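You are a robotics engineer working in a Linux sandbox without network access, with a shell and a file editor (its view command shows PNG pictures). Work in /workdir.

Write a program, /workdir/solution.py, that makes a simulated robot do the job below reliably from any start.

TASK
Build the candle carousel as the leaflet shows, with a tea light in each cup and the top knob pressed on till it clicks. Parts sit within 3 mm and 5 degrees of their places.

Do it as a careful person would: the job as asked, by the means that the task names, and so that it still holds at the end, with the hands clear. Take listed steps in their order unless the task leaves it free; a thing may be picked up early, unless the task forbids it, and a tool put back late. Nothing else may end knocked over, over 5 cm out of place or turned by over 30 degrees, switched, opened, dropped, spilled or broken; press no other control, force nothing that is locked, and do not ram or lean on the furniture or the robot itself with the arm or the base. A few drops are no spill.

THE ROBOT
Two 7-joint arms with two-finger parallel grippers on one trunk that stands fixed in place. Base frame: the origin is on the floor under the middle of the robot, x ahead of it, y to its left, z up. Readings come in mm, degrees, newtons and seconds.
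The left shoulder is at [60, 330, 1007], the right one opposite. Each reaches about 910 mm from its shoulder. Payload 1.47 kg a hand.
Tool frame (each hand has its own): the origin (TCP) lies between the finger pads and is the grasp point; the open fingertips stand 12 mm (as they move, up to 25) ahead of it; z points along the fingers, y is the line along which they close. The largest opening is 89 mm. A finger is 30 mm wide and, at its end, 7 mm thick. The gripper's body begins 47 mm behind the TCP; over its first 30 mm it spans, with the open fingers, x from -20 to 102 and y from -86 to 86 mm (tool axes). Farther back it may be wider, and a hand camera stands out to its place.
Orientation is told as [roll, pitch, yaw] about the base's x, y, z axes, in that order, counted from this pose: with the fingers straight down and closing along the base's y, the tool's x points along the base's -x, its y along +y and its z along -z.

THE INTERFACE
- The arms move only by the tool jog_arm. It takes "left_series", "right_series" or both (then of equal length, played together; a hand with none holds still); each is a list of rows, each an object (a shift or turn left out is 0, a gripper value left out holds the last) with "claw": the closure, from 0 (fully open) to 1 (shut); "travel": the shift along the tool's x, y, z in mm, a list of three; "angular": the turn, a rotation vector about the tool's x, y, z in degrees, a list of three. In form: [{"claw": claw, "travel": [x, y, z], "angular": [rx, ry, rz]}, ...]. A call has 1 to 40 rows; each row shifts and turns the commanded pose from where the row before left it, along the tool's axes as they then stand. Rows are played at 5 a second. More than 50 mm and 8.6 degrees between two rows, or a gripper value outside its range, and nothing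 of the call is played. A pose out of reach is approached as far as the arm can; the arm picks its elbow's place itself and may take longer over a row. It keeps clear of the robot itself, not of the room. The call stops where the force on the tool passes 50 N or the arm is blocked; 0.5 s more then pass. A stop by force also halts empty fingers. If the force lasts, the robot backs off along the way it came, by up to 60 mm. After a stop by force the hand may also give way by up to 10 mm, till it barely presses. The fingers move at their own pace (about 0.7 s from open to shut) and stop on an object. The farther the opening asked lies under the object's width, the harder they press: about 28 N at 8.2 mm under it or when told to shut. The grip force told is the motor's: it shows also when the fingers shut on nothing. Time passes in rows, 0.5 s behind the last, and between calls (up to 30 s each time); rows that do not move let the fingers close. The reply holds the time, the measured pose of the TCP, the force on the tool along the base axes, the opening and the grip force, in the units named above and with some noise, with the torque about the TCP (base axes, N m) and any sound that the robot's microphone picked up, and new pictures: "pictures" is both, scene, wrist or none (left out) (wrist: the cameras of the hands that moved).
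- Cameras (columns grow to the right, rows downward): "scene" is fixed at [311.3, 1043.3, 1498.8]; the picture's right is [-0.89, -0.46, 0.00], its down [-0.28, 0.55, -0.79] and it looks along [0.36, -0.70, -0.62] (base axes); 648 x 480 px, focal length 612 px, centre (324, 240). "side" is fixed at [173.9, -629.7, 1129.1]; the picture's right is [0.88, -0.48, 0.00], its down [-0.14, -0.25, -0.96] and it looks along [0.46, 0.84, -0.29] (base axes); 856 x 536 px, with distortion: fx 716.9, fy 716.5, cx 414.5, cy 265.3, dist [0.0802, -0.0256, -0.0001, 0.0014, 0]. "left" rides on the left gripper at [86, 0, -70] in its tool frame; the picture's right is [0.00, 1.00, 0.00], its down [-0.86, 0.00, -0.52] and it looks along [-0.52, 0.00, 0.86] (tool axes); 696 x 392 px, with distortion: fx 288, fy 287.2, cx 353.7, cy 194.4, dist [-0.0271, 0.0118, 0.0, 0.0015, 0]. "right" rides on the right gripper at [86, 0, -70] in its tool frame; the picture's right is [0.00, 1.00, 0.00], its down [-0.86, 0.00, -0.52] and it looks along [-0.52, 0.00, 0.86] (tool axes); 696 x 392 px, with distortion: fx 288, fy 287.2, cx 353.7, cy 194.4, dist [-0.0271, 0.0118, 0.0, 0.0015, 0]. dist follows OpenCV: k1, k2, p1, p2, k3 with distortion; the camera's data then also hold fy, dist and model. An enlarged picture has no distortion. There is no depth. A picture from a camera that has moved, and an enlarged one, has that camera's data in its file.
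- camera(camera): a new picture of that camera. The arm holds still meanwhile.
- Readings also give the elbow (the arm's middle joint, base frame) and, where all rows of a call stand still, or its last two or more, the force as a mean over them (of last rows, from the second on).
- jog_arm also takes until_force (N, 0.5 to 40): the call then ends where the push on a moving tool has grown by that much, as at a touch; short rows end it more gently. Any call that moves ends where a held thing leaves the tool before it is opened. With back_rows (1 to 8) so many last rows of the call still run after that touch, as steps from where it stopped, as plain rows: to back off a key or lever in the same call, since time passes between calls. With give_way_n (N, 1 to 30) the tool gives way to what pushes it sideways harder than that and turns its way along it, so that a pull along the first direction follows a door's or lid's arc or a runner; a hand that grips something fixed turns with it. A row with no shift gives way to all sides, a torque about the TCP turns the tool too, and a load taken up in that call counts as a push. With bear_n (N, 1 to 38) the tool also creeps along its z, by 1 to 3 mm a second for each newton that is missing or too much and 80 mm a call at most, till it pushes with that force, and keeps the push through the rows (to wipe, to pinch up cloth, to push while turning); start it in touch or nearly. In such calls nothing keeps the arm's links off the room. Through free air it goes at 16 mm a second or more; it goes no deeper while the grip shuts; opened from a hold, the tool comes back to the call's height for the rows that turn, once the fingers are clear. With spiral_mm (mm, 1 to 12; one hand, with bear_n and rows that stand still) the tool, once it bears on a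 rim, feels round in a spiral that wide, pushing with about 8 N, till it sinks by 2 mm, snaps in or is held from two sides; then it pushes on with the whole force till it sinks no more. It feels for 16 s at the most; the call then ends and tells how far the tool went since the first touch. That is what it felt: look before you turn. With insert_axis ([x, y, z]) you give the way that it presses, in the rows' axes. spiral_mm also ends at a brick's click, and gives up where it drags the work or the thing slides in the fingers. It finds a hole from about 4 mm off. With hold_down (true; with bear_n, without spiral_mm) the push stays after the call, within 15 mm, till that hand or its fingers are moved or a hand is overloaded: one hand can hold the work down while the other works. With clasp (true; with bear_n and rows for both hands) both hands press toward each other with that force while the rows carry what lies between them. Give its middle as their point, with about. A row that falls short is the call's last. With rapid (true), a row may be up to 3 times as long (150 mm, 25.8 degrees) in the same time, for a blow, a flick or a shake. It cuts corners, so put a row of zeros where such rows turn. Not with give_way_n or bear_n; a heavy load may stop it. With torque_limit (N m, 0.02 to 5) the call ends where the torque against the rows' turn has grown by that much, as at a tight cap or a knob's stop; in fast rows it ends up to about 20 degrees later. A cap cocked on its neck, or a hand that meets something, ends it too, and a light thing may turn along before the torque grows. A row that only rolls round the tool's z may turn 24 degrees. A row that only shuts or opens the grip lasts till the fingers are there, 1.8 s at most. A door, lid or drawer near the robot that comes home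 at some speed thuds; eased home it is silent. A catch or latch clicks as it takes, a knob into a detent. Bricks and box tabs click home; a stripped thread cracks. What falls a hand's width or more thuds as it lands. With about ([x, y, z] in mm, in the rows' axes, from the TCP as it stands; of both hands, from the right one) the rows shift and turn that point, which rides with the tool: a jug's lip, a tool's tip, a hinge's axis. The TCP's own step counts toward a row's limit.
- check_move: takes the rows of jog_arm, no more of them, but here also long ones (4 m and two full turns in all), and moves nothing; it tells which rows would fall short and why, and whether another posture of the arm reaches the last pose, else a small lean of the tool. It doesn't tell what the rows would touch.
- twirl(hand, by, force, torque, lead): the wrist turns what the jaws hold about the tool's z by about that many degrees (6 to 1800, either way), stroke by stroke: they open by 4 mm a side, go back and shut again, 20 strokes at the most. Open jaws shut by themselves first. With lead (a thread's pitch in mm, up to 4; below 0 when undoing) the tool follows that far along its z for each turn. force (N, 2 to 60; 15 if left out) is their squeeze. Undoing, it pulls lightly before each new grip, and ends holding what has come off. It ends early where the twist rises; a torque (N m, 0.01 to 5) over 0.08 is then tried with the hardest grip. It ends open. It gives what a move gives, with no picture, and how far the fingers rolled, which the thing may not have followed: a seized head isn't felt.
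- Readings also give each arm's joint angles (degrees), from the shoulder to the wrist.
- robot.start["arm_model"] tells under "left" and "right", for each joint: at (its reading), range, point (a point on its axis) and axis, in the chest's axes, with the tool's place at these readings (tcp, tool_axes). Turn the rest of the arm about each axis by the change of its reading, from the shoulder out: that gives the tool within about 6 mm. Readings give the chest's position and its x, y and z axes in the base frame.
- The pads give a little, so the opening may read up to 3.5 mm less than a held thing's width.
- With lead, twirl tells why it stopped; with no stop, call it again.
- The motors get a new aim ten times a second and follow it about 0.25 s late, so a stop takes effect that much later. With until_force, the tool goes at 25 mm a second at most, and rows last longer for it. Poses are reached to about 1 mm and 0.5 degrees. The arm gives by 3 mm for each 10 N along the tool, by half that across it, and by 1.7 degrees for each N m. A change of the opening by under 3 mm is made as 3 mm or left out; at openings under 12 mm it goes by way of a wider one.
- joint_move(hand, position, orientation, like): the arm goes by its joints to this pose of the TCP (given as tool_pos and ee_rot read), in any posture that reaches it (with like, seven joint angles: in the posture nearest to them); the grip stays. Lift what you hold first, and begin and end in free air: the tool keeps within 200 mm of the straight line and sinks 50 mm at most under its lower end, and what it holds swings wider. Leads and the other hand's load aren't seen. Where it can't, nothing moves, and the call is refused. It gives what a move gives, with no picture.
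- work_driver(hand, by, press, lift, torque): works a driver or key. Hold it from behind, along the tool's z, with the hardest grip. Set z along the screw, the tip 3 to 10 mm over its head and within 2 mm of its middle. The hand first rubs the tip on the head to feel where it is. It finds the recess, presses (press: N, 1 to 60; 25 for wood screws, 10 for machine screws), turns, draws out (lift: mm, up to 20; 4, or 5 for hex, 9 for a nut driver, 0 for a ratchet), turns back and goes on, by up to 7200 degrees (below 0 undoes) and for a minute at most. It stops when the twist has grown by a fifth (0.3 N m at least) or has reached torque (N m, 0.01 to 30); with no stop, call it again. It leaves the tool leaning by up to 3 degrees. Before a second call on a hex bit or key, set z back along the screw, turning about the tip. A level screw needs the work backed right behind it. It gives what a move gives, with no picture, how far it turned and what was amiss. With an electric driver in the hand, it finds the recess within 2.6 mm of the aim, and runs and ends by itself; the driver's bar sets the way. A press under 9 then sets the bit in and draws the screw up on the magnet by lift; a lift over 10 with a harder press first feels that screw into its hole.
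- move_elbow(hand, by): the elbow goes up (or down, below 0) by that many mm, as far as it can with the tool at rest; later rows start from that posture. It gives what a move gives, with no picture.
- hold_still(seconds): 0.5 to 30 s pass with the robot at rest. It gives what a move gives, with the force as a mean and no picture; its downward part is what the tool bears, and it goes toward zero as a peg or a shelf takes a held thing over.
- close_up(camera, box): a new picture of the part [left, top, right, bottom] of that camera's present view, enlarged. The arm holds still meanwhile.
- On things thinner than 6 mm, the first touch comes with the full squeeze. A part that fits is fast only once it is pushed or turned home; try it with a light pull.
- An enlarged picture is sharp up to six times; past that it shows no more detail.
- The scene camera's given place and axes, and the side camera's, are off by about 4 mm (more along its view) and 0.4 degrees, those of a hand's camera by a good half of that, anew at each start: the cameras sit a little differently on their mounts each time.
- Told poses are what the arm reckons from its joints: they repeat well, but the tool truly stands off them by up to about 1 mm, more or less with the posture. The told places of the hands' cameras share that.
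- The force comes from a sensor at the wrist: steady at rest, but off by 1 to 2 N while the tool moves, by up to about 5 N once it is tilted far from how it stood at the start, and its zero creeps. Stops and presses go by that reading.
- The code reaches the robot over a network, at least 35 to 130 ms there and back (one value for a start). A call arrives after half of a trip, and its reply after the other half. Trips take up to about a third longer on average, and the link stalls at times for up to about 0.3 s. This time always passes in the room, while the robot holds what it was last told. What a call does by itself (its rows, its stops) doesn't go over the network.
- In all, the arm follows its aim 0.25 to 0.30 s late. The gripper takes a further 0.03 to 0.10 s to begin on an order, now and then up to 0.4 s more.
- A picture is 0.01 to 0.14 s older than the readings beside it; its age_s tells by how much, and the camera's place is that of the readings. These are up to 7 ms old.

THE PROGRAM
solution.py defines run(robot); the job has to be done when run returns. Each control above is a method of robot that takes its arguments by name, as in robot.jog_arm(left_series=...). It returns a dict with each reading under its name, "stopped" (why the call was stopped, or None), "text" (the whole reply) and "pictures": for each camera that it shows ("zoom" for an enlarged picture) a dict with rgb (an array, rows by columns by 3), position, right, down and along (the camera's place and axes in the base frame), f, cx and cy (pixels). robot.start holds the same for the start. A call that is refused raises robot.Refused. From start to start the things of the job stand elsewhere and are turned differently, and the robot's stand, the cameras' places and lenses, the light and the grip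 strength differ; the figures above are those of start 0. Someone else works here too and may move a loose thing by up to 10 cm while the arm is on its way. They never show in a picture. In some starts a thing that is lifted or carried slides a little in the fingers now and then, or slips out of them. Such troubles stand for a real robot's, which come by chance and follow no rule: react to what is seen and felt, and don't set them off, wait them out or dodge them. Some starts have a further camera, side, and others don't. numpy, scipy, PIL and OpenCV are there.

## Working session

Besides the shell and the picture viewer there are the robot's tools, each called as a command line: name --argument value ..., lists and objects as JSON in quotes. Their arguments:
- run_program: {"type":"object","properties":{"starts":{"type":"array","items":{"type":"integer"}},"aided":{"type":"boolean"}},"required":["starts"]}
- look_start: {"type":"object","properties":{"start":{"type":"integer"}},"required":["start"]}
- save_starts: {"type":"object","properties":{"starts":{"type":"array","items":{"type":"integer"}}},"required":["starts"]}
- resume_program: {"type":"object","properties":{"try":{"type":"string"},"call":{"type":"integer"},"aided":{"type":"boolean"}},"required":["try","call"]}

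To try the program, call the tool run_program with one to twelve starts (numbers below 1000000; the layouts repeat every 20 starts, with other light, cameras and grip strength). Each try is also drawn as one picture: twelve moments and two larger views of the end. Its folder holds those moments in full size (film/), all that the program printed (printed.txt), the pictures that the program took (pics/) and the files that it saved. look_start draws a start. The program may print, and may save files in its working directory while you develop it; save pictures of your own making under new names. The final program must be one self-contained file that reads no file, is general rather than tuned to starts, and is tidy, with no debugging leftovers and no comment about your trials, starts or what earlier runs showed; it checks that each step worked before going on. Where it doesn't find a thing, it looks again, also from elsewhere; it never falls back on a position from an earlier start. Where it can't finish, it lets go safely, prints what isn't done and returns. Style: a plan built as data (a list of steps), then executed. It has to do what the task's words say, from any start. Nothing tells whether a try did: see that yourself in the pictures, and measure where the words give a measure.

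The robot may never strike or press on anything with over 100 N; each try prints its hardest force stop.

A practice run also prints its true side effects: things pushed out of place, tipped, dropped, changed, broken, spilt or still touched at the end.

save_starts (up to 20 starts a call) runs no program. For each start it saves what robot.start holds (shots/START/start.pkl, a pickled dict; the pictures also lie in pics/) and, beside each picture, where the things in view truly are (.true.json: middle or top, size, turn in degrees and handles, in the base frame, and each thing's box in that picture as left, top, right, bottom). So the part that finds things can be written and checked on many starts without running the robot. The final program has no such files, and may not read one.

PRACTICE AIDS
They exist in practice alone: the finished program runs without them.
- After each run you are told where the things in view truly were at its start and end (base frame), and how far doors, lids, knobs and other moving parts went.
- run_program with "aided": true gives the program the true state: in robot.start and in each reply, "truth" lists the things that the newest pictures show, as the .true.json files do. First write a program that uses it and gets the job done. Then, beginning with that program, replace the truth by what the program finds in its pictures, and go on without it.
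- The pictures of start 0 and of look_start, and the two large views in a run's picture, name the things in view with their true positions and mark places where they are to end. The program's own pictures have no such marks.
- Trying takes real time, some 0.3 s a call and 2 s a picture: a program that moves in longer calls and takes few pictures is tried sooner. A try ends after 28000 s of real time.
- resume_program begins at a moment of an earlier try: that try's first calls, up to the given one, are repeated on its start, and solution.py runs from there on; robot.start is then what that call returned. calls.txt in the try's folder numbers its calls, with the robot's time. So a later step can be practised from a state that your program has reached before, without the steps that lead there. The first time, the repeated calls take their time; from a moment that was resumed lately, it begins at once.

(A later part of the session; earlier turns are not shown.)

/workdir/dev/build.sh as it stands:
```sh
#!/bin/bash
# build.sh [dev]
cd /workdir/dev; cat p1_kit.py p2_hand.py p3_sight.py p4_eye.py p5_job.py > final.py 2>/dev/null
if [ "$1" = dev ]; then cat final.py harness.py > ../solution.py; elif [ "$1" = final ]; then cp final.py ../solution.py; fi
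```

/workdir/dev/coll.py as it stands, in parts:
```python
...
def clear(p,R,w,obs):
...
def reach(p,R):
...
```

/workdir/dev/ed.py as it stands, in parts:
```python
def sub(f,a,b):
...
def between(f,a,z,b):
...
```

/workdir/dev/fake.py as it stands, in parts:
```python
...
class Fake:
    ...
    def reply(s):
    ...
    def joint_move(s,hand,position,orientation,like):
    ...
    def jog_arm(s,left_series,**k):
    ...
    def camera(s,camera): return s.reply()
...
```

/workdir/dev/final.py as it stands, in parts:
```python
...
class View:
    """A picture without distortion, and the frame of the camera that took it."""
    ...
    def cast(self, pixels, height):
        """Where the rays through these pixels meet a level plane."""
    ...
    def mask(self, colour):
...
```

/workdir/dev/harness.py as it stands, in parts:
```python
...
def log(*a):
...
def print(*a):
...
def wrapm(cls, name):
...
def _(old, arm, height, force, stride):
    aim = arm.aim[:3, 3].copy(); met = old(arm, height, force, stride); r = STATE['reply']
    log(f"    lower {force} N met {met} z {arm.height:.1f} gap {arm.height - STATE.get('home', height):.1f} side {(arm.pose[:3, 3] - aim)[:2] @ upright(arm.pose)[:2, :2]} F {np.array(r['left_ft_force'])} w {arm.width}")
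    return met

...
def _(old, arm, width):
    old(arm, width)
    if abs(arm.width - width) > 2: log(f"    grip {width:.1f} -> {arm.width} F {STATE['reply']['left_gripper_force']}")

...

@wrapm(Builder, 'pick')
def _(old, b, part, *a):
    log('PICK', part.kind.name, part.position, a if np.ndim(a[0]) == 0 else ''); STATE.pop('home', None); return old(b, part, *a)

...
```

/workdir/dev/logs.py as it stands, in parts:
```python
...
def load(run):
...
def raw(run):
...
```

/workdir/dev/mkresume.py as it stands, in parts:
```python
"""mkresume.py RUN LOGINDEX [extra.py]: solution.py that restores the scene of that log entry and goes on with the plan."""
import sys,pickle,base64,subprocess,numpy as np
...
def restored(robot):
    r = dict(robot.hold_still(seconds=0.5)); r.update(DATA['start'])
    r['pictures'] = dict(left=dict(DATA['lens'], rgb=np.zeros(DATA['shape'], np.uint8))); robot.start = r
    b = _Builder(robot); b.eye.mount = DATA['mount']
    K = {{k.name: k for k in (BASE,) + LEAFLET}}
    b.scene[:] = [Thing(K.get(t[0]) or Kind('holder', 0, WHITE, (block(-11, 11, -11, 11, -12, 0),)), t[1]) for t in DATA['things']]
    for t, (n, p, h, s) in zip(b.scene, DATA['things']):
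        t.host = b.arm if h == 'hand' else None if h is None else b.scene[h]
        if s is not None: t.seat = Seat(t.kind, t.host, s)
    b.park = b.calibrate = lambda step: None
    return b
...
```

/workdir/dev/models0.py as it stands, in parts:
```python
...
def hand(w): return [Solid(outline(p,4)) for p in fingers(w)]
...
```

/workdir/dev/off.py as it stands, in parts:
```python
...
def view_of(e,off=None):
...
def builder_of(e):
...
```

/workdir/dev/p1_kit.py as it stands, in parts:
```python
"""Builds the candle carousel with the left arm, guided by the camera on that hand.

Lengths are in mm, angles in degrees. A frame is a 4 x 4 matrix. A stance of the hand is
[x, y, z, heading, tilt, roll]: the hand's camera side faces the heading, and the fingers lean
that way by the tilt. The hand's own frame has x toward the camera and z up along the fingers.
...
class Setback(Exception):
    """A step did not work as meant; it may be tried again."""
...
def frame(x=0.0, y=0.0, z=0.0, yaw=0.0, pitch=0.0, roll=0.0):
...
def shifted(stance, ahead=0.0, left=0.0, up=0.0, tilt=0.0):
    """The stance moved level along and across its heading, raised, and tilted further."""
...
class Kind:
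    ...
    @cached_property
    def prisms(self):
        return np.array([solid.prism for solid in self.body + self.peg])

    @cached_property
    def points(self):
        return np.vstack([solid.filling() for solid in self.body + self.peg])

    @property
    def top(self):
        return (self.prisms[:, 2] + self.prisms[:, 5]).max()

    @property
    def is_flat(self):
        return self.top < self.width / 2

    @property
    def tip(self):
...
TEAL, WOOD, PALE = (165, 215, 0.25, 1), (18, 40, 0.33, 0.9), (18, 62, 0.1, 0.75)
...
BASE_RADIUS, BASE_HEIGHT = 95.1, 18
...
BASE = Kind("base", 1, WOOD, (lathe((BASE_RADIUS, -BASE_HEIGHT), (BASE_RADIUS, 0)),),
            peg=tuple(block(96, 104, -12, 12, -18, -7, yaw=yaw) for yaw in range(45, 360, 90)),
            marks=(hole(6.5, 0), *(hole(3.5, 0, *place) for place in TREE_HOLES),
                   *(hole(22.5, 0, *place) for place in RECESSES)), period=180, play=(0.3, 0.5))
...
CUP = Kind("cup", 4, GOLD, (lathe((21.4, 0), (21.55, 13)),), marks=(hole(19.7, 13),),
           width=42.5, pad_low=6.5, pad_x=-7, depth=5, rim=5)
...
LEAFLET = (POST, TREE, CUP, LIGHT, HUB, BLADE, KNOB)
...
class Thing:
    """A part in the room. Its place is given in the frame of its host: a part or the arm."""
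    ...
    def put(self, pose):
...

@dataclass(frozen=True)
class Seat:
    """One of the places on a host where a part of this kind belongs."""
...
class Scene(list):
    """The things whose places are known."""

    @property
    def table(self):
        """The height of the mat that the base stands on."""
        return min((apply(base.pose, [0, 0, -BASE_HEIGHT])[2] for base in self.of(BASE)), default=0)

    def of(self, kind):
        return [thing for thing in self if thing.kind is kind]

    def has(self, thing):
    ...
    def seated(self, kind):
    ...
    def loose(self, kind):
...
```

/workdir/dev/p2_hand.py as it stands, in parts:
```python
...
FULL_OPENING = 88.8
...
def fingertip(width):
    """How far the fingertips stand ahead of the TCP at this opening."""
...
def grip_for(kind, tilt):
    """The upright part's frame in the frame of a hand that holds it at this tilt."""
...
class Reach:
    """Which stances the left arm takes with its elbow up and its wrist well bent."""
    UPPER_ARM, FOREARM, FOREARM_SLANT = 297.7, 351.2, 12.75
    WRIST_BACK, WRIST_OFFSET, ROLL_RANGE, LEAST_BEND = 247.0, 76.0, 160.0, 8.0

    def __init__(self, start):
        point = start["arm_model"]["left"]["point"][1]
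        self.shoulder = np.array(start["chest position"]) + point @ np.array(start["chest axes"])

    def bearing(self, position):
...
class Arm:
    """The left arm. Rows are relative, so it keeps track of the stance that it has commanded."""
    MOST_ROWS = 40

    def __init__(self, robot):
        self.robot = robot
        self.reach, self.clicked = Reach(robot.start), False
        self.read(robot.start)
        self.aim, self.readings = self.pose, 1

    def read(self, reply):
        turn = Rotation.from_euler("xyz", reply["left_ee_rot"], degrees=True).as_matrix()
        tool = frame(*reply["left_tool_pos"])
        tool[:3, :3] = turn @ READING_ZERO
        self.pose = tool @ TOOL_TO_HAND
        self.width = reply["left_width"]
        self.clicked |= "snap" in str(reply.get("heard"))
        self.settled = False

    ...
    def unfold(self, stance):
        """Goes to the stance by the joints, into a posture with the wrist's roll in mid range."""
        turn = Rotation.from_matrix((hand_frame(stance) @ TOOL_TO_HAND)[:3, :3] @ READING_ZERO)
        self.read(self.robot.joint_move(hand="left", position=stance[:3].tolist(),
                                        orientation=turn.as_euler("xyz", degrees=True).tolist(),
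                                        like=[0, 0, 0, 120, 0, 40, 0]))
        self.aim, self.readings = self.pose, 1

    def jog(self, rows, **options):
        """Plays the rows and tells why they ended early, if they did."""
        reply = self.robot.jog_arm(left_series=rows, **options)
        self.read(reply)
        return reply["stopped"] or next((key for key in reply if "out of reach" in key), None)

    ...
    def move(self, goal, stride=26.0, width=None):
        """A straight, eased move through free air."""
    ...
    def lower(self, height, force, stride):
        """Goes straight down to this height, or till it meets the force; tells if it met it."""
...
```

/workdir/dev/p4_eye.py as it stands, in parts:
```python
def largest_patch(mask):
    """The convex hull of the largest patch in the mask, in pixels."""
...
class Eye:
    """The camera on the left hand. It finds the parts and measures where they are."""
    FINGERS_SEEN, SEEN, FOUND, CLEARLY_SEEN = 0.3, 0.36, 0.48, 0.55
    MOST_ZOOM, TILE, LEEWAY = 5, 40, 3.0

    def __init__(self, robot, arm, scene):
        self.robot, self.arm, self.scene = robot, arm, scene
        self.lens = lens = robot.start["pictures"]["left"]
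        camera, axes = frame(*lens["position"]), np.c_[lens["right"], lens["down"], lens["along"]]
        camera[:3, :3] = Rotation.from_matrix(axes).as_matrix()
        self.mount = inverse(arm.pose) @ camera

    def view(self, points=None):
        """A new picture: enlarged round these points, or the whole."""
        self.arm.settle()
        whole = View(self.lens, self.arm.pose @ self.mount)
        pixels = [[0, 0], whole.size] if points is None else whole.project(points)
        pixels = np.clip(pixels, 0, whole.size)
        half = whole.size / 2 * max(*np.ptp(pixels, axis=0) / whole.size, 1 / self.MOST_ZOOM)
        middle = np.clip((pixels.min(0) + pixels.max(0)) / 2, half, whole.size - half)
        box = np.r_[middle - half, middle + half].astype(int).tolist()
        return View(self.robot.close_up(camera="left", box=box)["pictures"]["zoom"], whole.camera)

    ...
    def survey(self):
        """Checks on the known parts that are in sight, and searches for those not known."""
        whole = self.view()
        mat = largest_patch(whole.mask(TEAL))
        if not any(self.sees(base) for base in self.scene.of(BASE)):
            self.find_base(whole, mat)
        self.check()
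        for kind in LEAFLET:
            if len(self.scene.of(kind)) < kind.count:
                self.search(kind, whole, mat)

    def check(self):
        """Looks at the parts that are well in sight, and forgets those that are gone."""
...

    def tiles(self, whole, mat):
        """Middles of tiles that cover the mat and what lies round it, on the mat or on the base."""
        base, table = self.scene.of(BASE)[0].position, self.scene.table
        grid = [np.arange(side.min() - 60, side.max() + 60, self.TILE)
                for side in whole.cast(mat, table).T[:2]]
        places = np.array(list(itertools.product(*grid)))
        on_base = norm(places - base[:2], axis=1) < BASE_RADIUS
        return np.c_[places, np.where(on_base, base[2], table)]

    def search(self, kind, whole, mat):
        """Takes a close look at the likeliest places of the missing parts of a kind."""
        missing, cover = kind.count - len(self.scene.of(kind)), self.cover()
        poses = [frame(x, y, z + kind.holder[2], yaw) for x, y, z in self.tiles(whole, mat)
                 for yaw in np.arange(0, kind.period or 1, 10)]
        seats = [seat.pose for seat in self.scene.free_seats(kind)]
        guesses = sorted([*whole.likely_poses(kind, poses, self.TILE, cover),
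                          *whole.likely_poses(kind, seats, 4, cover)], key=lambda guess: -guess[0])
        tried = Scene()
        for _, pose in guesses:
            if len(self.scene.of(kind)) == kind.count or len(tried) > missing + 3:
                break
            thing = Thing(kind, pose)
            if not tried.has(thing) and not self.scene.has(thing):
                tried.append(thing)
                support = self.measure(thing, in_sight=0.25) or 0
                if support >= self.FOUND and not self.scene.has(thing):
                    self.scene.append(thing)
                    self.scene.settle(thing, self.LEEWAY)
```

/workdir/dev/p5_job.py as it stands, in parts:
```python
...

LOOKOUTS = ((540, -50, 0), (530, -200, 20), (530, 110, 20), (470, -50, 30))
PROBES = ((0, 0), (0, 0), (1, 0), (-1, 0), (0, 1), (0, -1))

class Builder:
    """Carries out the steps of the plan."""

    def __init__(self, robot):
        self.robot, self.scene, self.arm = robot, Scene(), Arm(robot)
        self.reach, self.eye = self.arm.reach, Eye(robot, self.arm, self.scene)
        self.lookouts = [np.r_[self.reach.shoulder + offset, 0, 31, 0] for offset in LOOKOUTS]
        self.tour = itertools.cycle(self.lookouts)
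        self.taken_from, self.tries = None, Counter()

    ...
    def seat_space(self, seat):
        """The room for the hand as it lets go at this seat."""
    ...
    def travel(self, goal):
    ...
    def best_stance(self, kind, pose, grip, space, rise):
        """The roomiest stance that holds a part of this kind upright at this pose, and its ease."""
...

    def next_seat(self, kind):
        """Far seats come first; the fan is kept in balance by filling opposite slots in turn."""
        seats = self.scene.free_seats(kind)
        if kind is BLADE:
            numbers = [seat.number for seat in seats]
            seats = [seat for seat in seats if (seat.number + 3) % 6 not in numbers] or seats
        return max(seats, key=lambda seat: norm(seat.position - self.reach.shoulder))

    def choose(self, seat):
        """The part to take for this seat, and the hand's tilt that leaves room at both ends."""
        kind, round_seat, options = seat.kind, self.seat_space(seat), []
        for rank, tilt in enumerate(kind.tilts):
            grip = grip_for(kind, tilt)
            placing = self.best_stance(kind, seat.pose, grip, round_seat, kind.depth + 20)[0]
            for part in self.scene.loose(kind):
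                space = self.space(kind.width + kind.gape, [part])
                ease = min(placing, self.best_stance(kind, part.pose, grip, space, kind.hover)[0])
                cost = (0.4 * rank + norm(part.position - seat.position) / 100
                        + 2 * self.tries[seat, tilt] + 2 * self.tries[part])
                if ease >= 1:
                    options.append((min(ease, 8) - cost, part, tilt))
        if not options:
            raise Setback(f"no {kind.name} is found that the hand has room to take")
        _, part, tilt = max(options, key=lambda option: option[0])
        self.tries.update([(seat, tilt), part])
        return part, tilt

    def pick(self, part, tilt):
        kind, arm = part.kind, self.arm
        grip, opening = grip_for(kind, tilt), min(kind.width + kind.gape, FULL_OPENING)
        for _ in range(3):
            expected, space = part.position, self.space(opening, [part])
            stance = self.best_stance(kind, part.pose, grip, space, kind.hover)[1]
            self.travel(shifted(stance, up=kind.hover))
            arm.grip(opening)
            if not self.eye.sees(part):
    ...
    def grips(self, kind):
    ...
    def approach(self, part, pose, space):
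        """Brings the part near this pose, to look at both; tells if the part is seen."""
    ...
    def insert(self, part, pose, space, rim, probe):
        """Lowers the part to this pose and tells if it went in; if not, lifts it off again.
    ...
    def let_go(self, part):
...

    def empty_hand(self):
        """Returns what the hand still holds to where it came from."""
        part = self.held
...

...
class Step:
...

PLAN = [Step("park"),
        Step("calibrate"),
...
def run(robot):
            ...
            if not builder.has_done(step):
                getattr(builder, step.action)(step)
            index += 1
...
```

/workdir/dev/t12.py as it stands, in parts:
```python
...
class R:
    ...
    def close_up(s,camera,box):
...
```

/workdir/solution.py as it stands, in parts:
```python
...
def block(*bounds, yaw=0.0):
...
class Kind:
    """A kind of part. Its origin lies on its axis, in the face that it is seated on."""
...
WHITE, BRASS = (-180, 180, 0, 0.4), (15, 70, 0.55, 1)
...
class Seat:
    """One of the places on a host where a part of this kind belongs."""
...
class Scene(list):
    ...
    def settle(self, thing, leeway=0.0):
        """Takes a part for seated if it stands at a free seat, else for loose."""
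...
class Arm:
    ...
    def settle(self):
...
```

```bash
cd /workdir/dev; sed -n '/PICK cup \[ 70.*-12/,$p' ../runs/033_start98/out.txt | grep -v "check \|survey " | cut -c1-170; for s in 88 89 94 95; do echo == $s; grep -B4 -A40 "PRINT fit" ../runs/033_start$s/out.txt | grep -v "check \|survey " | head -12 | cut -c1-150; done; grep -n "search cup" ../runs/033_start98/out.txt | tail -5
```

```text
[ 327.5 #209] PICK cup [ 704.6 -122.9  727. ] (20,)
[ 327.5 #209]     route to [ 704.6 -122.9  805.   -35.1   20.     0. ] [13.6 14. ] 0.5s
[ 341.0 #214]     see#66 pick cup q=0.64 at [ 705.3 -124.8  726.3] lean 0.1 d [ 1.6 -1.2 -0.8 -0.   0.1  0. ]
[ 344.1 #216]     lower 8 N met False z 759.8 gap 0.5 side [ 0.3 -0. ] F [-0.7  0.7  0.1] w 59.5
[ 345.2 #218]     see#67 pick cup q=-0.0 at [ 705.3 -124.8  726.3] lean 0.1 d [0. 0. 0. 0. 0. 0.]
[ 355.8 #220] PRINT fit cup 4: the cup is not between the fingers
[ 355.8 #220]     route to [ 589.7  129.9 1027.3    0.    31.     0. ] [14.] 0.1s
[ 361.6 #244]     see#88 search cup q=0.55 at [ 799.3 -134.5  726.4] lean 0.0 d [ 0.8  0.1 -0.3  0.   0.  -0. ]
[ 361.6 #244] PRINT fit cup 4: no cup is found that the hand has room to take
[ 361.6 #244]     route to [ 589.7  439.9 1027.3    0.    31.     0. ] [14.] 0.2s
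[ 386.2 #268] PRINT fit cup 4: no cup is found that the hand has room to take
[ 386.2 #268]     route to [ 529.7  279.9 1037.3    0.    31.     0. ] [14.] 0.1s
[ 407.3 #292] PRINT fit cup 4: no cup is found that the hand has room to take
[ 407.3 #292]     route to [ 599.7  279.9 1007.3    0.    31.     0. ] [14.] 0.1s
[ 429.5 #316] PRINT fit cup 4: no cup is found that the hand has room to take
[ 429.5 #316]     route to [ 589.7  129.9 1027.3    0.    31.     0. ] [14.] 0.1s
[ 451.4 #340] PRINT fit cup 4: no cup is found that the hand has room to take
[ 451.4 #340] PRINT Not done: fit cup 4, fit tea light 1, fit tea light 2, fit tea light 3, fit tea light 4, fit hub 1, fit blade 1, fit blade 2, fit blade 3, fit blade 4
[ 451.4 #340]     route to [ 539.7  279.9 1047.3    0.    31.     0. ] [14.] 0.1s
[ 470.7 #341] END cpu 206
== 88
[ 271.9 #171]     route to [706.2 -50.1 803.5 -30.5   8.    0. ] [ 5.8 14.  14. ] 3.0s
[ 292.9 #177]     see#59 pick cup q=0.64 at [704.8 -49.9 726. ] lean 0.0 d [ 0.6 -0.6 -1.   0.   0.  -0. ]
[ 296.3 #179]     lower 8 N met False z 758.0 gap 0.5 side [-0.6 -0.5] F [-0.1 -0.6  0.2] w 59.5
[ 297.4 #181]     see#60 pick cup q=0.03 at [704.8 -49.9 726. ] lean 0.0 d [0. 0. 0. 0. 0. 0.]
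[ 306.8 #183] PRINT fit cup 3: the cup is not between the fingers
[ 306.8 #183]     route to [ 589.9  130.1 1027.     0.    31.     0. ] [14.] 0.2s
[ 312.6 #207]     see#81 search cup q=0.54 at [666.9  42.  726.9] lean 0.0 d [ 0.5  0.3  0.2 -0.  -0.  -0. ]
[ 312.6 #207] PICK cup [666.9  42.  726.9] (0,)
[ 312.6 #207]     route to [666.9  42.  801.9  -9.4   0.    0. ] [14.] 0.2s
[ 342.2 #211]     see#82 pick cup q=0.64 at [667.3  41.5 726.1] lean 0.0 d [ 0.5 -0.4 -0.8 -0.   0.  -0. ]
[ 345.7 #213]     lower 8 N met False z 756.3 gap 0.1 side [ 0.  -0.4] F [ 0.2 -0.6 -0.1] w 59.5
[ 346.8 #215]     see#83 pick cup q=0.6 at [667.2  41.1 726.4] lean 0.2 d [-0.  -0.4  0.3 -0.   0.2  0. ]
== 89
[ 335.6 #209]     route to [ 704.4 -125.2  806.6  -35.2   20.     0. ] [14. 14.] 0.4s
[ 349.6 #214]     see#66 pick cup q=0.64 at [ 704.7 -126.   726.7] lean 0.2 d [ 0.6 -0.5 -1.9  0.   0.1 -0. ]
[ 352.9 #216]     lower 8 N met False z 759.2 gap -0.5 side [0.4 0.2] F [-0.5  0.   0.3] w 60.0
[ 354.0 #218]     see#67 pick cup q=0.01 at [ 704.7 -126.   726.7] lean 0.2 d [0. 0. 0. 0. 0. 0.]
[ 365.0 #220] PRINT fit cup 4: the cup is not between the fingers
[ 365.0 #220]     route to [ 589.9  130.1 1026.9    0.    31.     0. ] [14.] 0.2s
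[ 370.9 #244]     see#88 search cup q=0.61 at [689.3 -29.6 726.8] lean 0.1 d [-0.2  0.7  0.3 -0.1 -0.  -0. ]
[ 370.9 #244] PICK cup [689.3 -29.6 726.8] (4,)
[ 370.9 #244]     route to [690.1 -30.1 802.6 -29.8   4.    0. ] [14.] 0.1s
[ 396.2 #248]     see#89 pick cup q=0.64 at [689.3 -28.3 726.1] lean 0.1 d [-0.6  1.2 -0.7 -0.  -0.  -0. ]
[ 399.6 #250]     lower 8 N met False z 756.6 gap -0.3 side [ 0.6 -0.1] F [-0.5 -0.1 -0.1] w 59.5
[ 400.7 #252]     see#90 pick cup q=0.61 at [689.  -28.3 726.4] lean 0.2 d [-0.3 -0.2  0.3 -0.1  0.2 -0. ]
== 94
[ 807.1 #531]     route to [586.3 255.3 808.3 -76.5  36.    0. ] [14.  11.9] 4.0s
[ 827.8 #536]     see#148 pick knob q=0.88 at [587.6 251.7 728. ] lean 0.0 d [-0.5  0.5  0.2 -0.  -0.   0. ]
[ 830.8 #538]     lower 8 N met False z 764.3 gap 0.8 side [-0.4 -0.5] F [-1.  -1.8  1.6] w 26.0
[ 831.8 #540]     see#149 pick knob q=0.06 at [587.6 251.7 728. ] lean 0.0 d [0. 0. 0. 0. 0. 0.]
[ 834.9 #542] PRINT fit knob 1: the knob is not between the fingers
[ 834.9 #542]     route to [ 589.9  130.  1026.9    0.    31.     0. ] [11.7 14. ] 0.2s
[ 842.6 #567]     see#170 search knob q=0.64 at [575.  307.5 727.2] lean 0.1 d [-0.6  0.7  0.2 -0.  -0.  -0. ]
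[ 842.6 #567] PICK knob [575.  307.5 727.2] (28,)
[ 842.6 #567]     route to [574.6 308.4 807.9 -66.5  28.    0. ] [14. 14.] 0.3s
[ 859.4 #572]     see#171 pick knob q=0.75 at [575.4 308.3 727.8] lean 0.1 d [-0.6  0.7  0.5  0.1  0.   0. ]
[ 862.4 #574]     lower 8 N met False z 762.8 gap -0.6 side [ 0.1 -0.1] F [-0.5 -1.5  0.6] w 25.5
[ 863.5 #576]     see#172 pick knob q=0.69 at [575.4 308.  727.5] lean 0.1 d [ 0.3 -0.1 -0.3  0.  -0.  -0. ]
== 95
[ 408.3 #259]     route to [615.4  23.7 801.9 -28.9   4.    0. ] [13.5 14. ] 2.1s
[ 424.6 #264]     see#79 pick tea light q=0.7 at [614.4  24.9 726.5] lean 0.2 d [-0.6  0.6 -0.1  0.   0.1 -0. ]
[ 427.6 #266]     lower 8 N met False z 756.1 gap -0.7 side [-0.3  0.2] F [-0.1  0.   0.3] w 55.2
[ 428.7 #268]     see#80 pick tea light q=0.0 at [614.4  24.9 726.5] lean 0.2 d [0. 0. 0. 0. 0. 0.]
[ 436.3 #270] PRINT fit tea light 2: the tea light is not between the fingers
[ 436.3 #270]     route to [ 589.9  130.1 1026.8    0.    31.     0. ] [14.] 0.2s
[ 441.5 #294]     see#101 search tea light q=0.66 at [667.   99.2 726.5] lean 0.1 d [-0.1 -0.4  0.7 -0.1 -0.1 -0. ]
[ 441.5 #294] PICK tea light [667.   99.2 726.5] (0,)
[ 441.5 #294]     route to [667.   99.2 801.1 -20.8   0.    0. ] [14.] 0.2s
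[ 465.0 #298]     see#102 pick tea light q=0.71 at [666.8  99.  726.7] lean 0.1 d [-0.2 -0.2  0.2  0.   0.2 -0. ]
[ 468.0 #300]     lower 8 N met False z 756.2 gap -0.1 side [ 0.2 -0. ] F [-0.3 -0.2 -0.3] w 55.2
[ 469.1 #302]     see#103 pick tea light q=0.67 at [666.9  99.1 726.5] lean 0.2 d [ 0.1  0.1 -0.2 -0.   0.1  0. ]
8:[  20.8 #16]     see#6 search cup q=0.58 at [704.8 -48.3 727.2] lean 0.1 d [ 0.4 -1.5  0.2  0.1  0.  -0. ]
9:[  20.8 #17]     see#7 search cup q=0.61 at [705.2 100.8 726.7] lean 0.0 d [ 0.8 -0.5 -0.2 -0.  -0.  -0. ]
10:[  20.8 #18]     see#8 search cup q=0.58 at [705.   26.1 726.9] lean 0.0 d [ 0.6 -1.2 -0.1  0.  -0.   0. ]
11:[  20.8 #19]     see#9 search cup q=0.64 at [ 704.6 -122.9  727. ] lean 0.0 d [ 0.2 -0.2  0.1  0.  -0.   0. ]
150:[ 361.6 #244]     see#88 search cup q=0.55 at [ 799.3 -134.5  726.4] lean 0.0 d [ 0.8  0.1 -0.3  0.   0.  -0. ]
```

View /workdir/runs/033_start98/film.png

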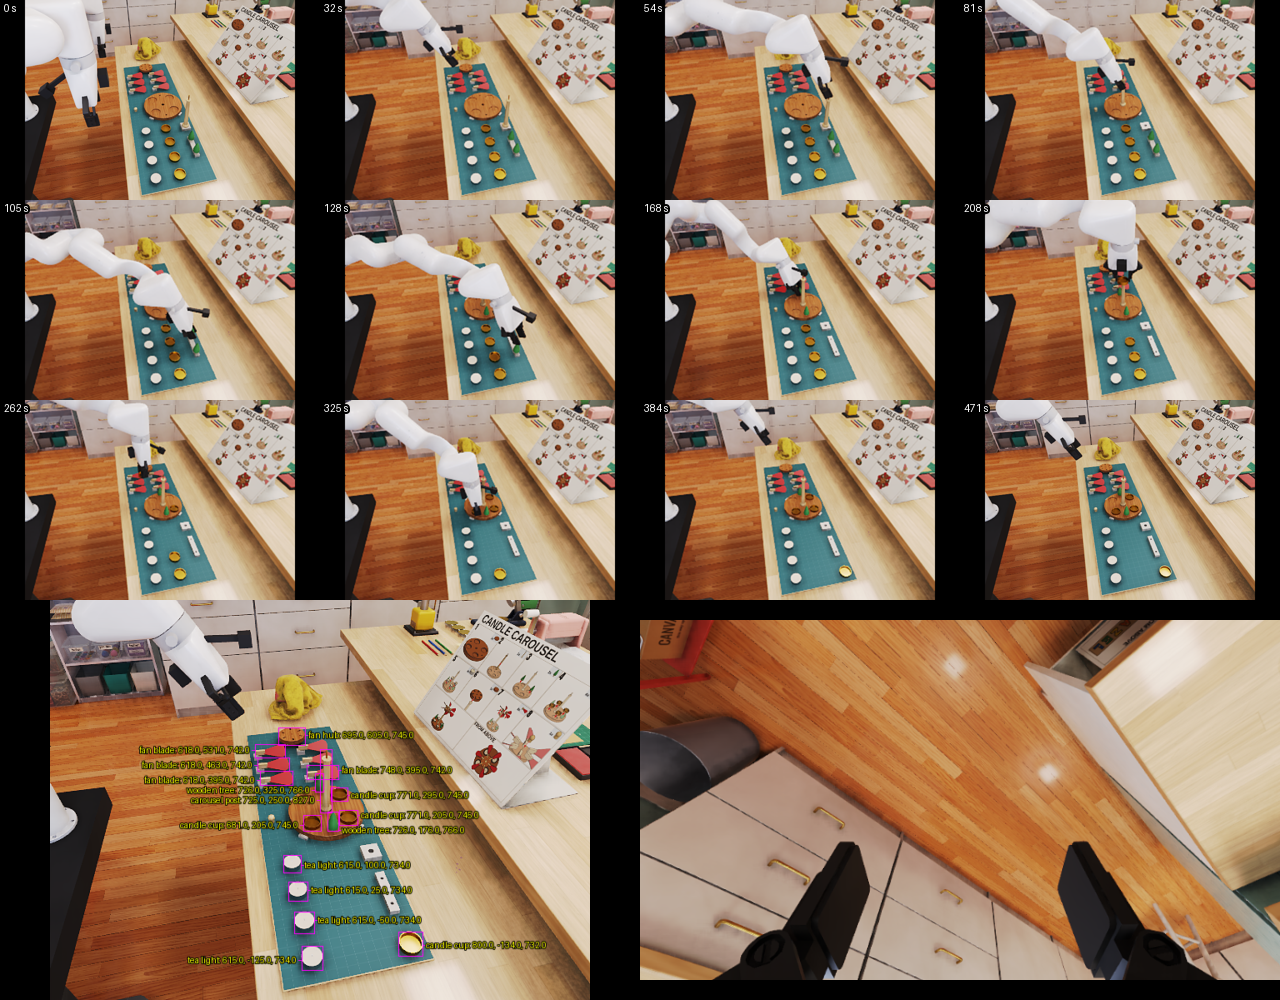

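```bash
cd /workdir/dev; grep -n '"left"\|left_\|left arm\|left hand\|left one' p?_*.py; cat > e4.py <<'E'
from ed import *
sub('p1_kit.py','''"""Builds the candle carousel with the left arm, guided by the camera on that hand.
''','''"""Builds the candle carousel with the left arm, guided by the camera on that hand.

The right arm only brings over a part that lies beyond the left one's reach.
''')
# hand
sub('p2_hand.py','"""Which stances the left arm takes','"""Which stances an arm takes')
sub('p2_hand.py','''    def __init__(self, start):
        point = start["arm_model"]["left"]["point"][1]''','''    def __init__(self, start, side):
        point = start["arm_model"][side]["point"][1]''')
sub('p2_hand.py','"""The left arm. Rows are relative','"""One arm. Rows are relative')
sub('p2_hand.py','''    def __init__(self, robot):
        self.robot = robot
        self.reach, self.clicked = Reach(robot.start), False''','''    def __init__(self, robot, side):
        self.robot, self.side = robot, side
        self.reach, self.clicked = Reach(robot.start, side), False''')
sub('p2_hand.py','reply["left_ee_rot"]','reply[f"{self.side}_ee_rot"]')
sub('p2_hand.py','reply["left_tool_pos"]','reply[f"{self.side}_tool_pos"]')
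sub('p2_hand.py','reply["left_width"]','reply[f"{self.side}_width"]')
sub('p2_hand.py','joint_move(hand="left",','joint_move(hand=self.side,')
sub('p2_hand.py','jog_arm(left_series=rows, **options)','jog_arm(**{f"{self.side}_series": rows}, **options)')
sub('p2_hand.py','''    def jog(self, rows, **options):''','''    def fold(self):
        """Goes by the joints to the side of the robot, out of the other arm's way."""
        outward = np.sign(self.reach.shoulder[1])
        place = self.reach.shoulder + [340, 320 * outward, 43]
        self.read(self.robot.joint_move(hand=self.side, position=place.tolist(),
                                        orientation=[0, 0, 45 * float(outward)],
                                        like=self.robot.start[f"{self.side}_joint angles"]))

    def jog(self, rows, **options):''')
# eye
sub('p4_eye.py','"""The camera on the left hand.','"""The camera on a hand.')
sub('p4_eye.py','robot.start["pictures"]["left"]','robot.start["pictures"][arm.side]')
sub('p4_eye.py','''        return View(self.robot.close_up(camera="left", box=box)["pictures"]["zoom"], whole.camera)''','''        reply = self.robot.close_up(camera=self.arm.side, box=box)
        return View(reply["pictures"]["zoom"], whole.camera)''')
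sub('p4_eye.py','''        self.check()
        for kind in LEAFLET:
            if len(self.scene.of(kind)) < kind.count:
                self.search(kind, whole, mat)''','''        self.scene.mat = whole.cast(mat, self.scene.table)[:, :2].astype(np.float32)
        self.check()
        for kind in LEAFLET:
            if len(self.scene.of(kind)) < kind.count:
                self.search(kind, whole)''')
between('p4_eye.py','    def tiles(self, whole, mat):','    def search(','')
sub('p4_eye.py','def search(self, kind, whole, mat):','def search(self, kind, whole):')
sub('p4_eye.py','for x, y, z in self.tiles(whole, mat)','for x, y, z in self.scene.tiles(self.TILE)')
sub('p1_kit.py','''    """The things whose places are known."""
''','''    """The things whose places are known."""
    mat = None      # outline of as much of the mat as was last seen
''')
sub('p1_kit.py','''    def of(self, kind):''','''    def tiles(self, size):
        """Middles of tiles that cover the mat and what lies round it, on the mat or on the base."""
        base = self.of(BASE)[0].position
        grid = [np.arange(side.min() - 60, side.max() + 60, size) for side in self.mat.T]
        places = np.array(list(itertools.product(*grid)), float)
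        on_base = norm(places - base[:2], axis=1) < BASE_RADIUS
        return np.c_[places, np.where(on_base, base[2], self.table)]

    def of(self, kind):''')
# job
f='p5_job.py'
between(f,'class Builder:','    @property\n    def held','''class Worker:
    """One arm with its camera. It takes parts, seats them and sets them down."""

    def __init__(self, robot, side, scene):
        self.scene, self.arm = scene, Arm(robot, side)
        self.reach, self.eye = self.arm.reach, Eye(robot, self.arm, scene)
        shoulder = self.reach.shoulder
        self.lookouts = [np.r_[shoulder + [ahead, outward * np.sign(shoulder[1]), up], 0, 31, 0]
                         for ahead, outward, up in LOOKOUTS]
        self.taken_from, self.tries = None, Counter()

''')
s=open(f).read()
i,j=s.index('    def next_seat('),s.index('    def choose(')
next_seat=s[i:j]; open(f,'w').write(s[:i]+s[j:])
between(f,'    def choose(self, seat):','    def pick(','''    def choose(self, goal, round_goal):
        """The part to take to this seat or spot, and the tilt that leaves room at both ends."""
        kind, options = goal.kind, []
        for rank, tilt in enumerate(kind.tilts):
            grip = grip_for(kind, tilt)
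            placing = self.best_stance(kind, goal.pose, grip, round_goal, kind.depth + 20)[0]
            for part in self.scene.loose(kind):
                space = self.space(kind.width + kind.gape, [part])
                ease = min(placing, self.best_stance(kind, part.pose, grip, space, kind.hover)[0])
                cost = (0.4 * rank + norm(part.position - goal.position) / 100
                        + 2 * self.tries[goal, tilt] + 2 * self.tries[part])
                if ease >= 1:
                    options.append((min(ease, 8) - cost, part, tilt))
        if not options:
            raise Setback(f"no {kind.name} is found that the hand can reach and take")
        _, part, tilt = max(options, key=lambda option: option[0])
        self.tries.update([(goal, tilt), part])
        return part, tilt

''')
between(f,'    def empty_hand(self):','@dataclass(frozen=True)\nclass Step','''    def set_down(self, part, pose):
        """Puts the held part on the mat or into its holder."""
        space = self.space(part.kind.width + part.kind.let_go)
        for probe in PROBES:
            self.approach(part, pose, space)
            if self.insert(part, pose, space, 0, probe):
                break
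        else:
            self.arm.lower(self.arm.height - part.kind.depth - 30, force=5, stride=2)
        self.let_go(part)

    def empty_hand(self):
        """Returns what the hand still holds to where it came from."""
        part = self.held
        if part and self.grips(part.kind):
            self.set_down(part, self.taken_from)
        elif part:
            self.scene.remove(part)

    def unfold(self):
        self.arm.unfold(self.lookouts[0])
        self.arm.grip(FULL_OPENING)

    def calibrate(self):
        for lookout in self.lookouts:
            self.travel(lookout)
            if self.eye.calibrate():
                return
        raise Setback("the fingers are not seen clearly")

    def withdraw(self):
        self.empty_hand()
        self.travel(shifted(self.lookouts[0], ahead=-60, up=40))


class Builder(Worker):
    """The left arm, which carries out the steps of the plan with the right one for a helper."""

    def __init__(self, robot):
        super().__init__(robot, "left", Scene())
        self.helper = Worker(robot, "right", self.scene)
        self.tour = itertools.cycle(self.lookouts)

'''+next_seat+'''    def free_spot(self):
        """A place well within the mat that is clear of the things and near to both arms."""
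        points = self.space(0).points[:, :2]

        def merit(spot):
            within = cv2.pointPolygonTest(self.scene.mat, spot[:2].tolist(), True)
            stretch = max(norm(spot - worker.reach.shoulder) for worker in (self, self.helper))
            return min(within, norm(points - spot[:2], axis=1).min(), 60) - stretch / 5

        return frame(*max(self.scene.tiles(15), key=merit))

    def fetch(self, kind):
        """Has the helper bring a part of this kind to a free spot."""
        helper, spot = self.helper, Thing(kind, self.free_spot())
        part, tilt = helper.choose(spot, helper.space(kind.width + kind.gape))
        self.withdraw()
        helper.unfold()
        try:
            helper.calibrate()
            helper.pick(part, tilt)
            helper.set_down(part, spot.pose)
        finally:
            helper.withdraw()
            helper.arm.fold()

    def prepare(self):
        self.helper.arm.fold()
        self.unfold()

    def survey(self):
        """Looks over the mat, each time from another place, till no part is missing."""
        self.empty_hand()
        for _ in self.lookouts:
            self.travel(next(self.tour))
            self.arm.grip(FULL_OPENING)
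            self.eye.survey()
            if all(len(self.scene.of(kind)) == kind.count for kind in LEAFLET):
                break

    def fit(self, kind):
        seat = self.next_seat(kind)
        try:
            part, tilt = self.choose(seat, self.seat_space(seat))
        except Setback:
            if kind.peg:
                raise
            self.fetch(kind)
            part, tilt = self.choose(seat, self.seat_space(seat))
        self.pick(part, tilt)
        self.place(part, seat)

    def press(self, kind):
        """Pushes the part down with the shut fingertips, harder and harder, till it clicks."""
        part, arm = self.scene.seated(kind)[0], self.arm
        grip = frame(z=-kind.top - fingertip(0))
        stance = self.best_stance(kind, part.pose, grip, self.space(0, [part]), 20)[1]
        self.travel(shifted(stance, up=20))
        arm.grip(0)
        arm.move(shifted(stance, up=6), stride=6)
        for force in (15, 28, 40):
            if not arm.clicked:
                arm.lower(stance[2] - 1.4 * force, force, stride=force / 10)
        arm.move(shifted(stance, up=30), stride=8)
        if not arm.clicked:
            raise Setback(f"the {kind.name} has not clicked")

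    def inspect(self):
        self.survey()
        for kind in LEAFLET:
            if len(self.scene.seated(kind)) < kind.count:
                raise Setback(f"a {kind.name} is not in its seat")

    def has_done(self, step):
        if step.action == "fit":
            return len(self.scene.seated(step.kind)) >= step.number
        return step.action == "press" and self.arm.clicked

    def do(self, step):
        action = getattr(self, step.action)
        if step.kind:
            action(step.kind)
        else:
            action()


''')
sub(f,'Step("park")','Step("prepare")')
sub(f,'getattr(builder, step.action)(step)','builder.do(step)')
sub(f,'LOOKOUTS = ((540, -50, 0), (530, -200, 20), (530, 110, 20), (470, -50, 30))','LOOKOUTS = ((540, -50, 0), (530, -200, 20), (530, 110, 20), (470, -50, 30))  # from the shoulder')
s=open('harness.py').read()
s=s.replace("@wrapm(Builder,","@wrapm(Worker,").replace("r['left_ft_force']","r[arm.side + '_ft_force']").replace("STATE['reply']['left_gripper_force']","STATE['reply'][arm.side + '_gripper_force']").replace("log('PICK', ","log('PICK' if b.arm.side == 'left' else 'PICK RIGHT', ")
open('harness.py','w').write(s)
sub('mkresume.py',"b.park = b.calibrate = lambda step: None","b.prepare = b.calibrate = lambda: None")
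E
python e4.py; ./build.sh dev; awk 'length>100' p?_*.py
cat > t53.py <<'E'
from off import *
L=raw('033_start98')
for i,e in enumerate(L):
    if e['tag']==('whole',) and i>80:
        b=builder_of(L[i+3]); b.helper.arm.width=88
        v=view_of(e); b.scene.mat=v.cast(largest_patch(v.mask(TEAL)),b.scene.table)[:,:2].astype(np.float32)
        t=time.time(); s=b.free_spot(); print(i,b.scene.mat.min(0),b.scene.mat.max(0),s[:3,3],time.time()-t)
        p,tilt=b.helper.choose(Thing(CUP,s),b.helper.space(60)); print(p.position,tilt)
print(b.helper.lookouts, b.helper.reach.shoulder, b.reach.shoulder)
seat=b.next_seat(CUP); cup=b.scene.loose(CUP)[0]
for ang in range(-120,61,20):
    row=[]
    for r in (40,60,80,100):
        cup.put(frame(705+r*np.cos(np.radians(ang)),-125+r*np.sin(np.radians(ang)),726.4)); b.tries.clear(); b.helper.tries.clear()
        try: row.append(f"L{b.choose(seat,b.seat_space(seat))[1]}")
        except Setback:
            try: row.append(f"R{b.helper.choose(Thing(CUP,s),b.helper.space(60))[1]}")
            except Setback: row.append('--')
    print(ang,row)
E
python t53.py
```

```text
p1_kit.py:1:"""Builds the candle carousel with the left arm, guided by the camera on that hand.
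p2_hand.py:43:    """Which stances the left arm takes with its elbow up and its wrist well bent."""
p2_hand.py:48:        point = start["arm_model"]["left"]["point"][1]
p2_hand.py:170:    """The left arm. Rows are relative, so it keeps track of the stance that it has commanded."""
p2_hand.py:180:        turn = Rotation.from_euler("xyz", reply["left_ee_rot"], degrees=True).as_matrix()
p2_hand.py:181:        tool = frame(*reply["left_tool_pos"])
p2_hand.py:184:        self.width = reply["left_width"]
p2_hand.py:204:        self.read(self.robot.joint_move(hand="left", position=stance[:3].tolist(),
p2_hand.py:211:        reply = self.robot.jog_arm(left_series=rows, **options)
p4_eye.py:11:    """The camera on the left hand. It finds the parts and measures where they are."""
p4_eye.py:17:        self.lens = lens = robot.start["pictures"]["left"]
p4_eye.py:31:        return View(self.robot.close_up(camera="left", box=box)["pictures"]["zoom"], whole.camera)
p5_job.py:206:        """Takes the right arm out of the way and the left one over the table."""
89 [558.1  -47.83] [831.34 667.17] [693.1   12.17 726.3 ] 0.5059671401977539
[ 799.25 -134.47  726.4 ] 12
110 [ 558.53 -164.23] [832.18 667.6 ] [693.53   0.77 726.57] 0.5408909320831299
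[ 799.25 -134.47  726.4 ] 12
131 [ 558.22 -164.6 ] [832.62 667.79] [693.22   0.4  726.78] 0.5347607135772705
[ 799.   -134.32  725.99] 12
152 [ 558.64 -164.61] [832.49 631.02] [693.64   0.39 726.75] 0.5137145519256592
[ 798.91 -134.31  726.04] 12
[array([ 600. , -279.9, 1007.1,    0. ,   31. ,    0. ]), array([ 590. , -129.9, 1027.1,    0. ,   31. ,    0. ]), array([ 590. , -439.9, 1027.1,    0. ,   31. ,    0. ]), array([ 530. , -279.9, 1037.1,    0. ,   31. ,    0. ])] [  60.  -329.9 1007.1] [  60.   330.1 1007.1]
-120 ['L20', 'L20', 'L24', 'L24']
-100 ['L24', 'L28', 'L28', 'L32']
-80 ['L28', 'L32', 'L36', 'R0']
-60 ['L28', 'L32', 'R0', 'R0']
-40 ['L28', 'L36', 'R4', 'R8']
-20 ['L28', 'L36', 'R8', 'R12']
0 ['L28', 'L32', 'R12', 'R16']
20 ['L24', 'L28', 'L32', 'L36']
40 ['L24', 'L24', 'L28', 'L28']
60 ['L20', 'L20', 'L20', 'L20']
```

run_program --starts '[98]'

```text
start 98: the program ran to its end; ended at 854 s after 594 calls; force stops 0; side effects: none; picture: runs/034_start98/film.png
truly, at the start (base frame, mm): carousel post middle [795.0, 95.0, 823.0], turned -90.0 degrees; wooden tree middle [795.0, 17.0, 760.0], turned -90.0 degrees; wooden tree middle [795.0, -47.0, 760.0], turned -90.0 degrees; candle cup middle [705.0, 100.0, 732.0], turned -90.0 degrees; tea light middle [615.0, 100.0, 734.0], turned -90.0 degrees; candle cup middle [705.0, 25.0, 732.0], turned -90.0 degrees; tea light middle [615.0, 25.0, 734.0], turned -90.0 degrees; candle cup middle [705.0, -50.0, 732.0], turned -90.0 degrees; tea light middle [615.0, -50.0, 734.0], turned -90.0 degrees; candle cup middle [705.0, -125.0, 732.0], turned -90.0 degrees; tea light middle [615.0, -125.0, 734.0], turned -90.0 degrees; fan hub middle [695.0, 605.0, 745.0], turned -90.0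 degrees; fan blade middle [618.0, 395.0, 742.0], turned 0.0 degrees; fan blade middle [618.0, 463.0, 742.0], turned 0.0 degrees; fan blade middle [618.0, 531.0, 742.0], turned 0.0 degrees; fan blade middle [748.0, 395.0, 742.0], turned 0.0 degrees
truly, at the end (base frame, mm): carousel post middle [726.0, 250.0, 827.0], turned -79.0 degrees; wooden tree middle [725.0, 176.0, 766.0], turned -49.0 degrees; wooden tree middle [726.0, 325.0, 766.0], turned -79.0 degrees; candle cup middle [771.0, 205.0, 745.0], turned 31.0 degrees; tea light middle [771.0, 205.0, 748.0], turned 10.0 degrees; candle cup middle [771.0, 295.0, 745.0], turned -56.0 degrees; tea light middle [772.0, 295.0, 748.0], turned -48.0 degrees; candle cup middle [681.0, 205.0, 745.0], turned -63.0 degrees; tea light middle [682.0, 206.0, 748.0], turned -40.0 degrees; candle cup middle [681.0, 296.0, 745.0], turned -36.0 degrees; tea light middle [681.0, 296.0, 748.0], turned -70.0 degrees; fan hub middle [726.0, 250.0, 906.0], turned -147.0 degrees; fan blade middle [665.0, 281.0, 915.0], turned 153.0 degrees; fan blade middle [668.0, 213.0, 915.0], turned -147.0 degrees; fan blade middle [723.0, 318.0, 915.0], turned 93.0 degrees; fan blade middle [787.0, 219.0, 915.0], turned -27.0 degrees
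[854] The carousel is built, and its knob has clicked.
```

save_starts --starts '[98]'

```text
shots/98: start.pkl, pics/000_scene.true.json, pics/000_right.true.json, pics/000_left.true.json, pics/000_side.true.json
```

```bash
cd /workdir/dev; cat > mkresume.py <<'E'
"""mkresume.py RUN LOGINDEX [extra.py]: solution.py that restores the scene of that log entry and goes on with the plan."""
import sys,pickle,base64,subprocess,numpy as np
from logs import raw
run,i=sys.argv[1],int(sys.argv[2]); L=raw(run); e=L[i]
n=int(run.split('start')[1]); s=pickle.load(open(f'/workdir/shots/{n}/start.pkl','rb'))
s.pop('truth',None)
s['pictures']={c:dict(p,rgb=p['rgb'].shape) for c,p in s['pictures'].items() if c in ('left','right')}
data=dict(things=e['things'],mount=e['mount'],start=s)
subprocess.run(['./build.sh','dev'])
code=f'''
import base64
DATA = pickle.loads(base64.b64decode({base64.b64encode(pickle.dumps(data))!r}))
def restored(robot):
    robot.start = DATA['start']
    for p in robot.start['pictures'].values(): p['rgb'] = np.zeros(p['rgb'], np.uint8)
    b = _Builder(robot); b.eye.mount = DATA['mount']
    b.arm.settle(); b.arm.aim = b.arm.pose
    K = {{k.name: k for k in (BASE,) + LEAFLET}}
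    b.scene[:] = [Thing(K.get(t[0]) or Kind('holder', 0, WHITE, (block(-11, 11, -11, 11, -12, 0),)), t[1]) for t in DATA['things']]
    for t, (n, p, h, s) in zip(b.scene, DATA['things']):
        t.host = b.arm if h == 'hand' else None if h is None else b.scene[h]
        if s is not None: t.seat = Seat(t.kind, t.host, s)
    b.prepare = b.calibrate = lambda: None
    return b
_Builder, Builder = Builder, restored
'''
if len(sys.argv)>3: code+=open(sys.argv[3]).read()
open('/workdir/solution.py','a').write(code)
print('call',e['n'])
E
sleep 5; ls ../shots/98; python mkresume.py 033_start98 68; sed -n 216,224p ../runs/033_start98/calls.txt | cut -c1-140
```

```text
pics
start.pkl
call 224
216 344.1 s jog_arm
217 345.2 s hold_still
218 345.3 s close_up
219 354.0 s jog_arm
220 355.8 s jog_arm
221 359.3 s jog_arm
222 360.5 s jog_arm
223 361.6 s hold_still
224 361.7 s close_up
```

resume_program --try "033_start98" --call 224

```text
start 98: the program ran to its end; ended at 984 s after 448 calls; force stops 0; side effects: none; picture: runs/036_start98/film.png
truly, at the start (base frame, mm): carousel post middle [795.0, 95.0, 823.0], turned -90.0 degrees; wooden tree middle [795.0, 17.0, 760.0], turned -90.0 degrees; wooden tree middle [795.0, -47.0, 760.0], turned -90.0 degrees; candle cup middle [705.0, 100.0, 732.0], turned -90.0 degrees; tea light middle [615.0, 100.0, 734.0], turned -90.0 degrees; candle cup middle [705.0, 25.0, 732.0], turned -90.0 degrees; tea light middle [615.0, 25.0, 734.0], turned -90.0 degrees; candle cup middle [705.0, -50.0, 732.0], turned -90.0 degrees; tea light middle [615.0, -50.0, 734.0], turned -90.0 degrees; candle cup middle [705.0, -125.0, 732.0], turned -90.0 degrees; tea light middle [615.0, -125.0, 734.0], turned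 -90.0 degrees; fan hub middle [695.0, 605.0, 745.0], turned -90.0 degrees; fan blade middle [618.0, 395.0, 742.0], turned 0.0 degrees; fan blade middle [618.0, 463.0, 742.0], turned 0.0 degrees; fan blade middle [618.0, 531.0, 742.0], turned 0.0 degrees; fan blade middle [748.0, 395.0, 742.0], turned 0.0 degrees
truly, at the end (base frame, mm): carousel post middle [725.0, 250.0, 827.0], turned -79.0 degrees; wooden tree middle [725.0, 176.0, 766.0], turned -56.0 degrees; wooden tree middle [726.0, 325.0, 766.0], turned -80.0 degrees; candle cup middle [771.0, 205.0, 745.0], turned 35.0 degrees; tea light middle [771.0, 205.0, 748.0], turned 3.0 degrees; candle cup middle [771.0, 295.0, 745.0], turned -56.0 degrees; tea light middle [772.0, 295.0, 748.0], turned -48.0 degrees; candle cup middle [681.0, 205.0, 745.0], turned -63.0 degrees; tea light middle [682.0, 205.0, 748.0], turned -40.0 degrees; candle cup middle [681.0, 295.0, 745.0], turned -64.0 degrees; tea light middle [682.0, 295.0, 748.0], turned -69.0 degrees; fan hub middle [725.0, 250.0, 906.0], turned -147.0 degrees; fan blade middle [665.0, 282.0, 915.0], turned 153.0 degrees; fan blade middle [668.0, 213.0, 915.0], turned -147.0 degrees; fan blade middle [722.0, 318.0, 915.0], turned 93.0 degrees; fan blade middle [786.0, 219.0, 915.0], turned -27.0 degrees
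[984] The carousel is built, and its knob has clicked.
```

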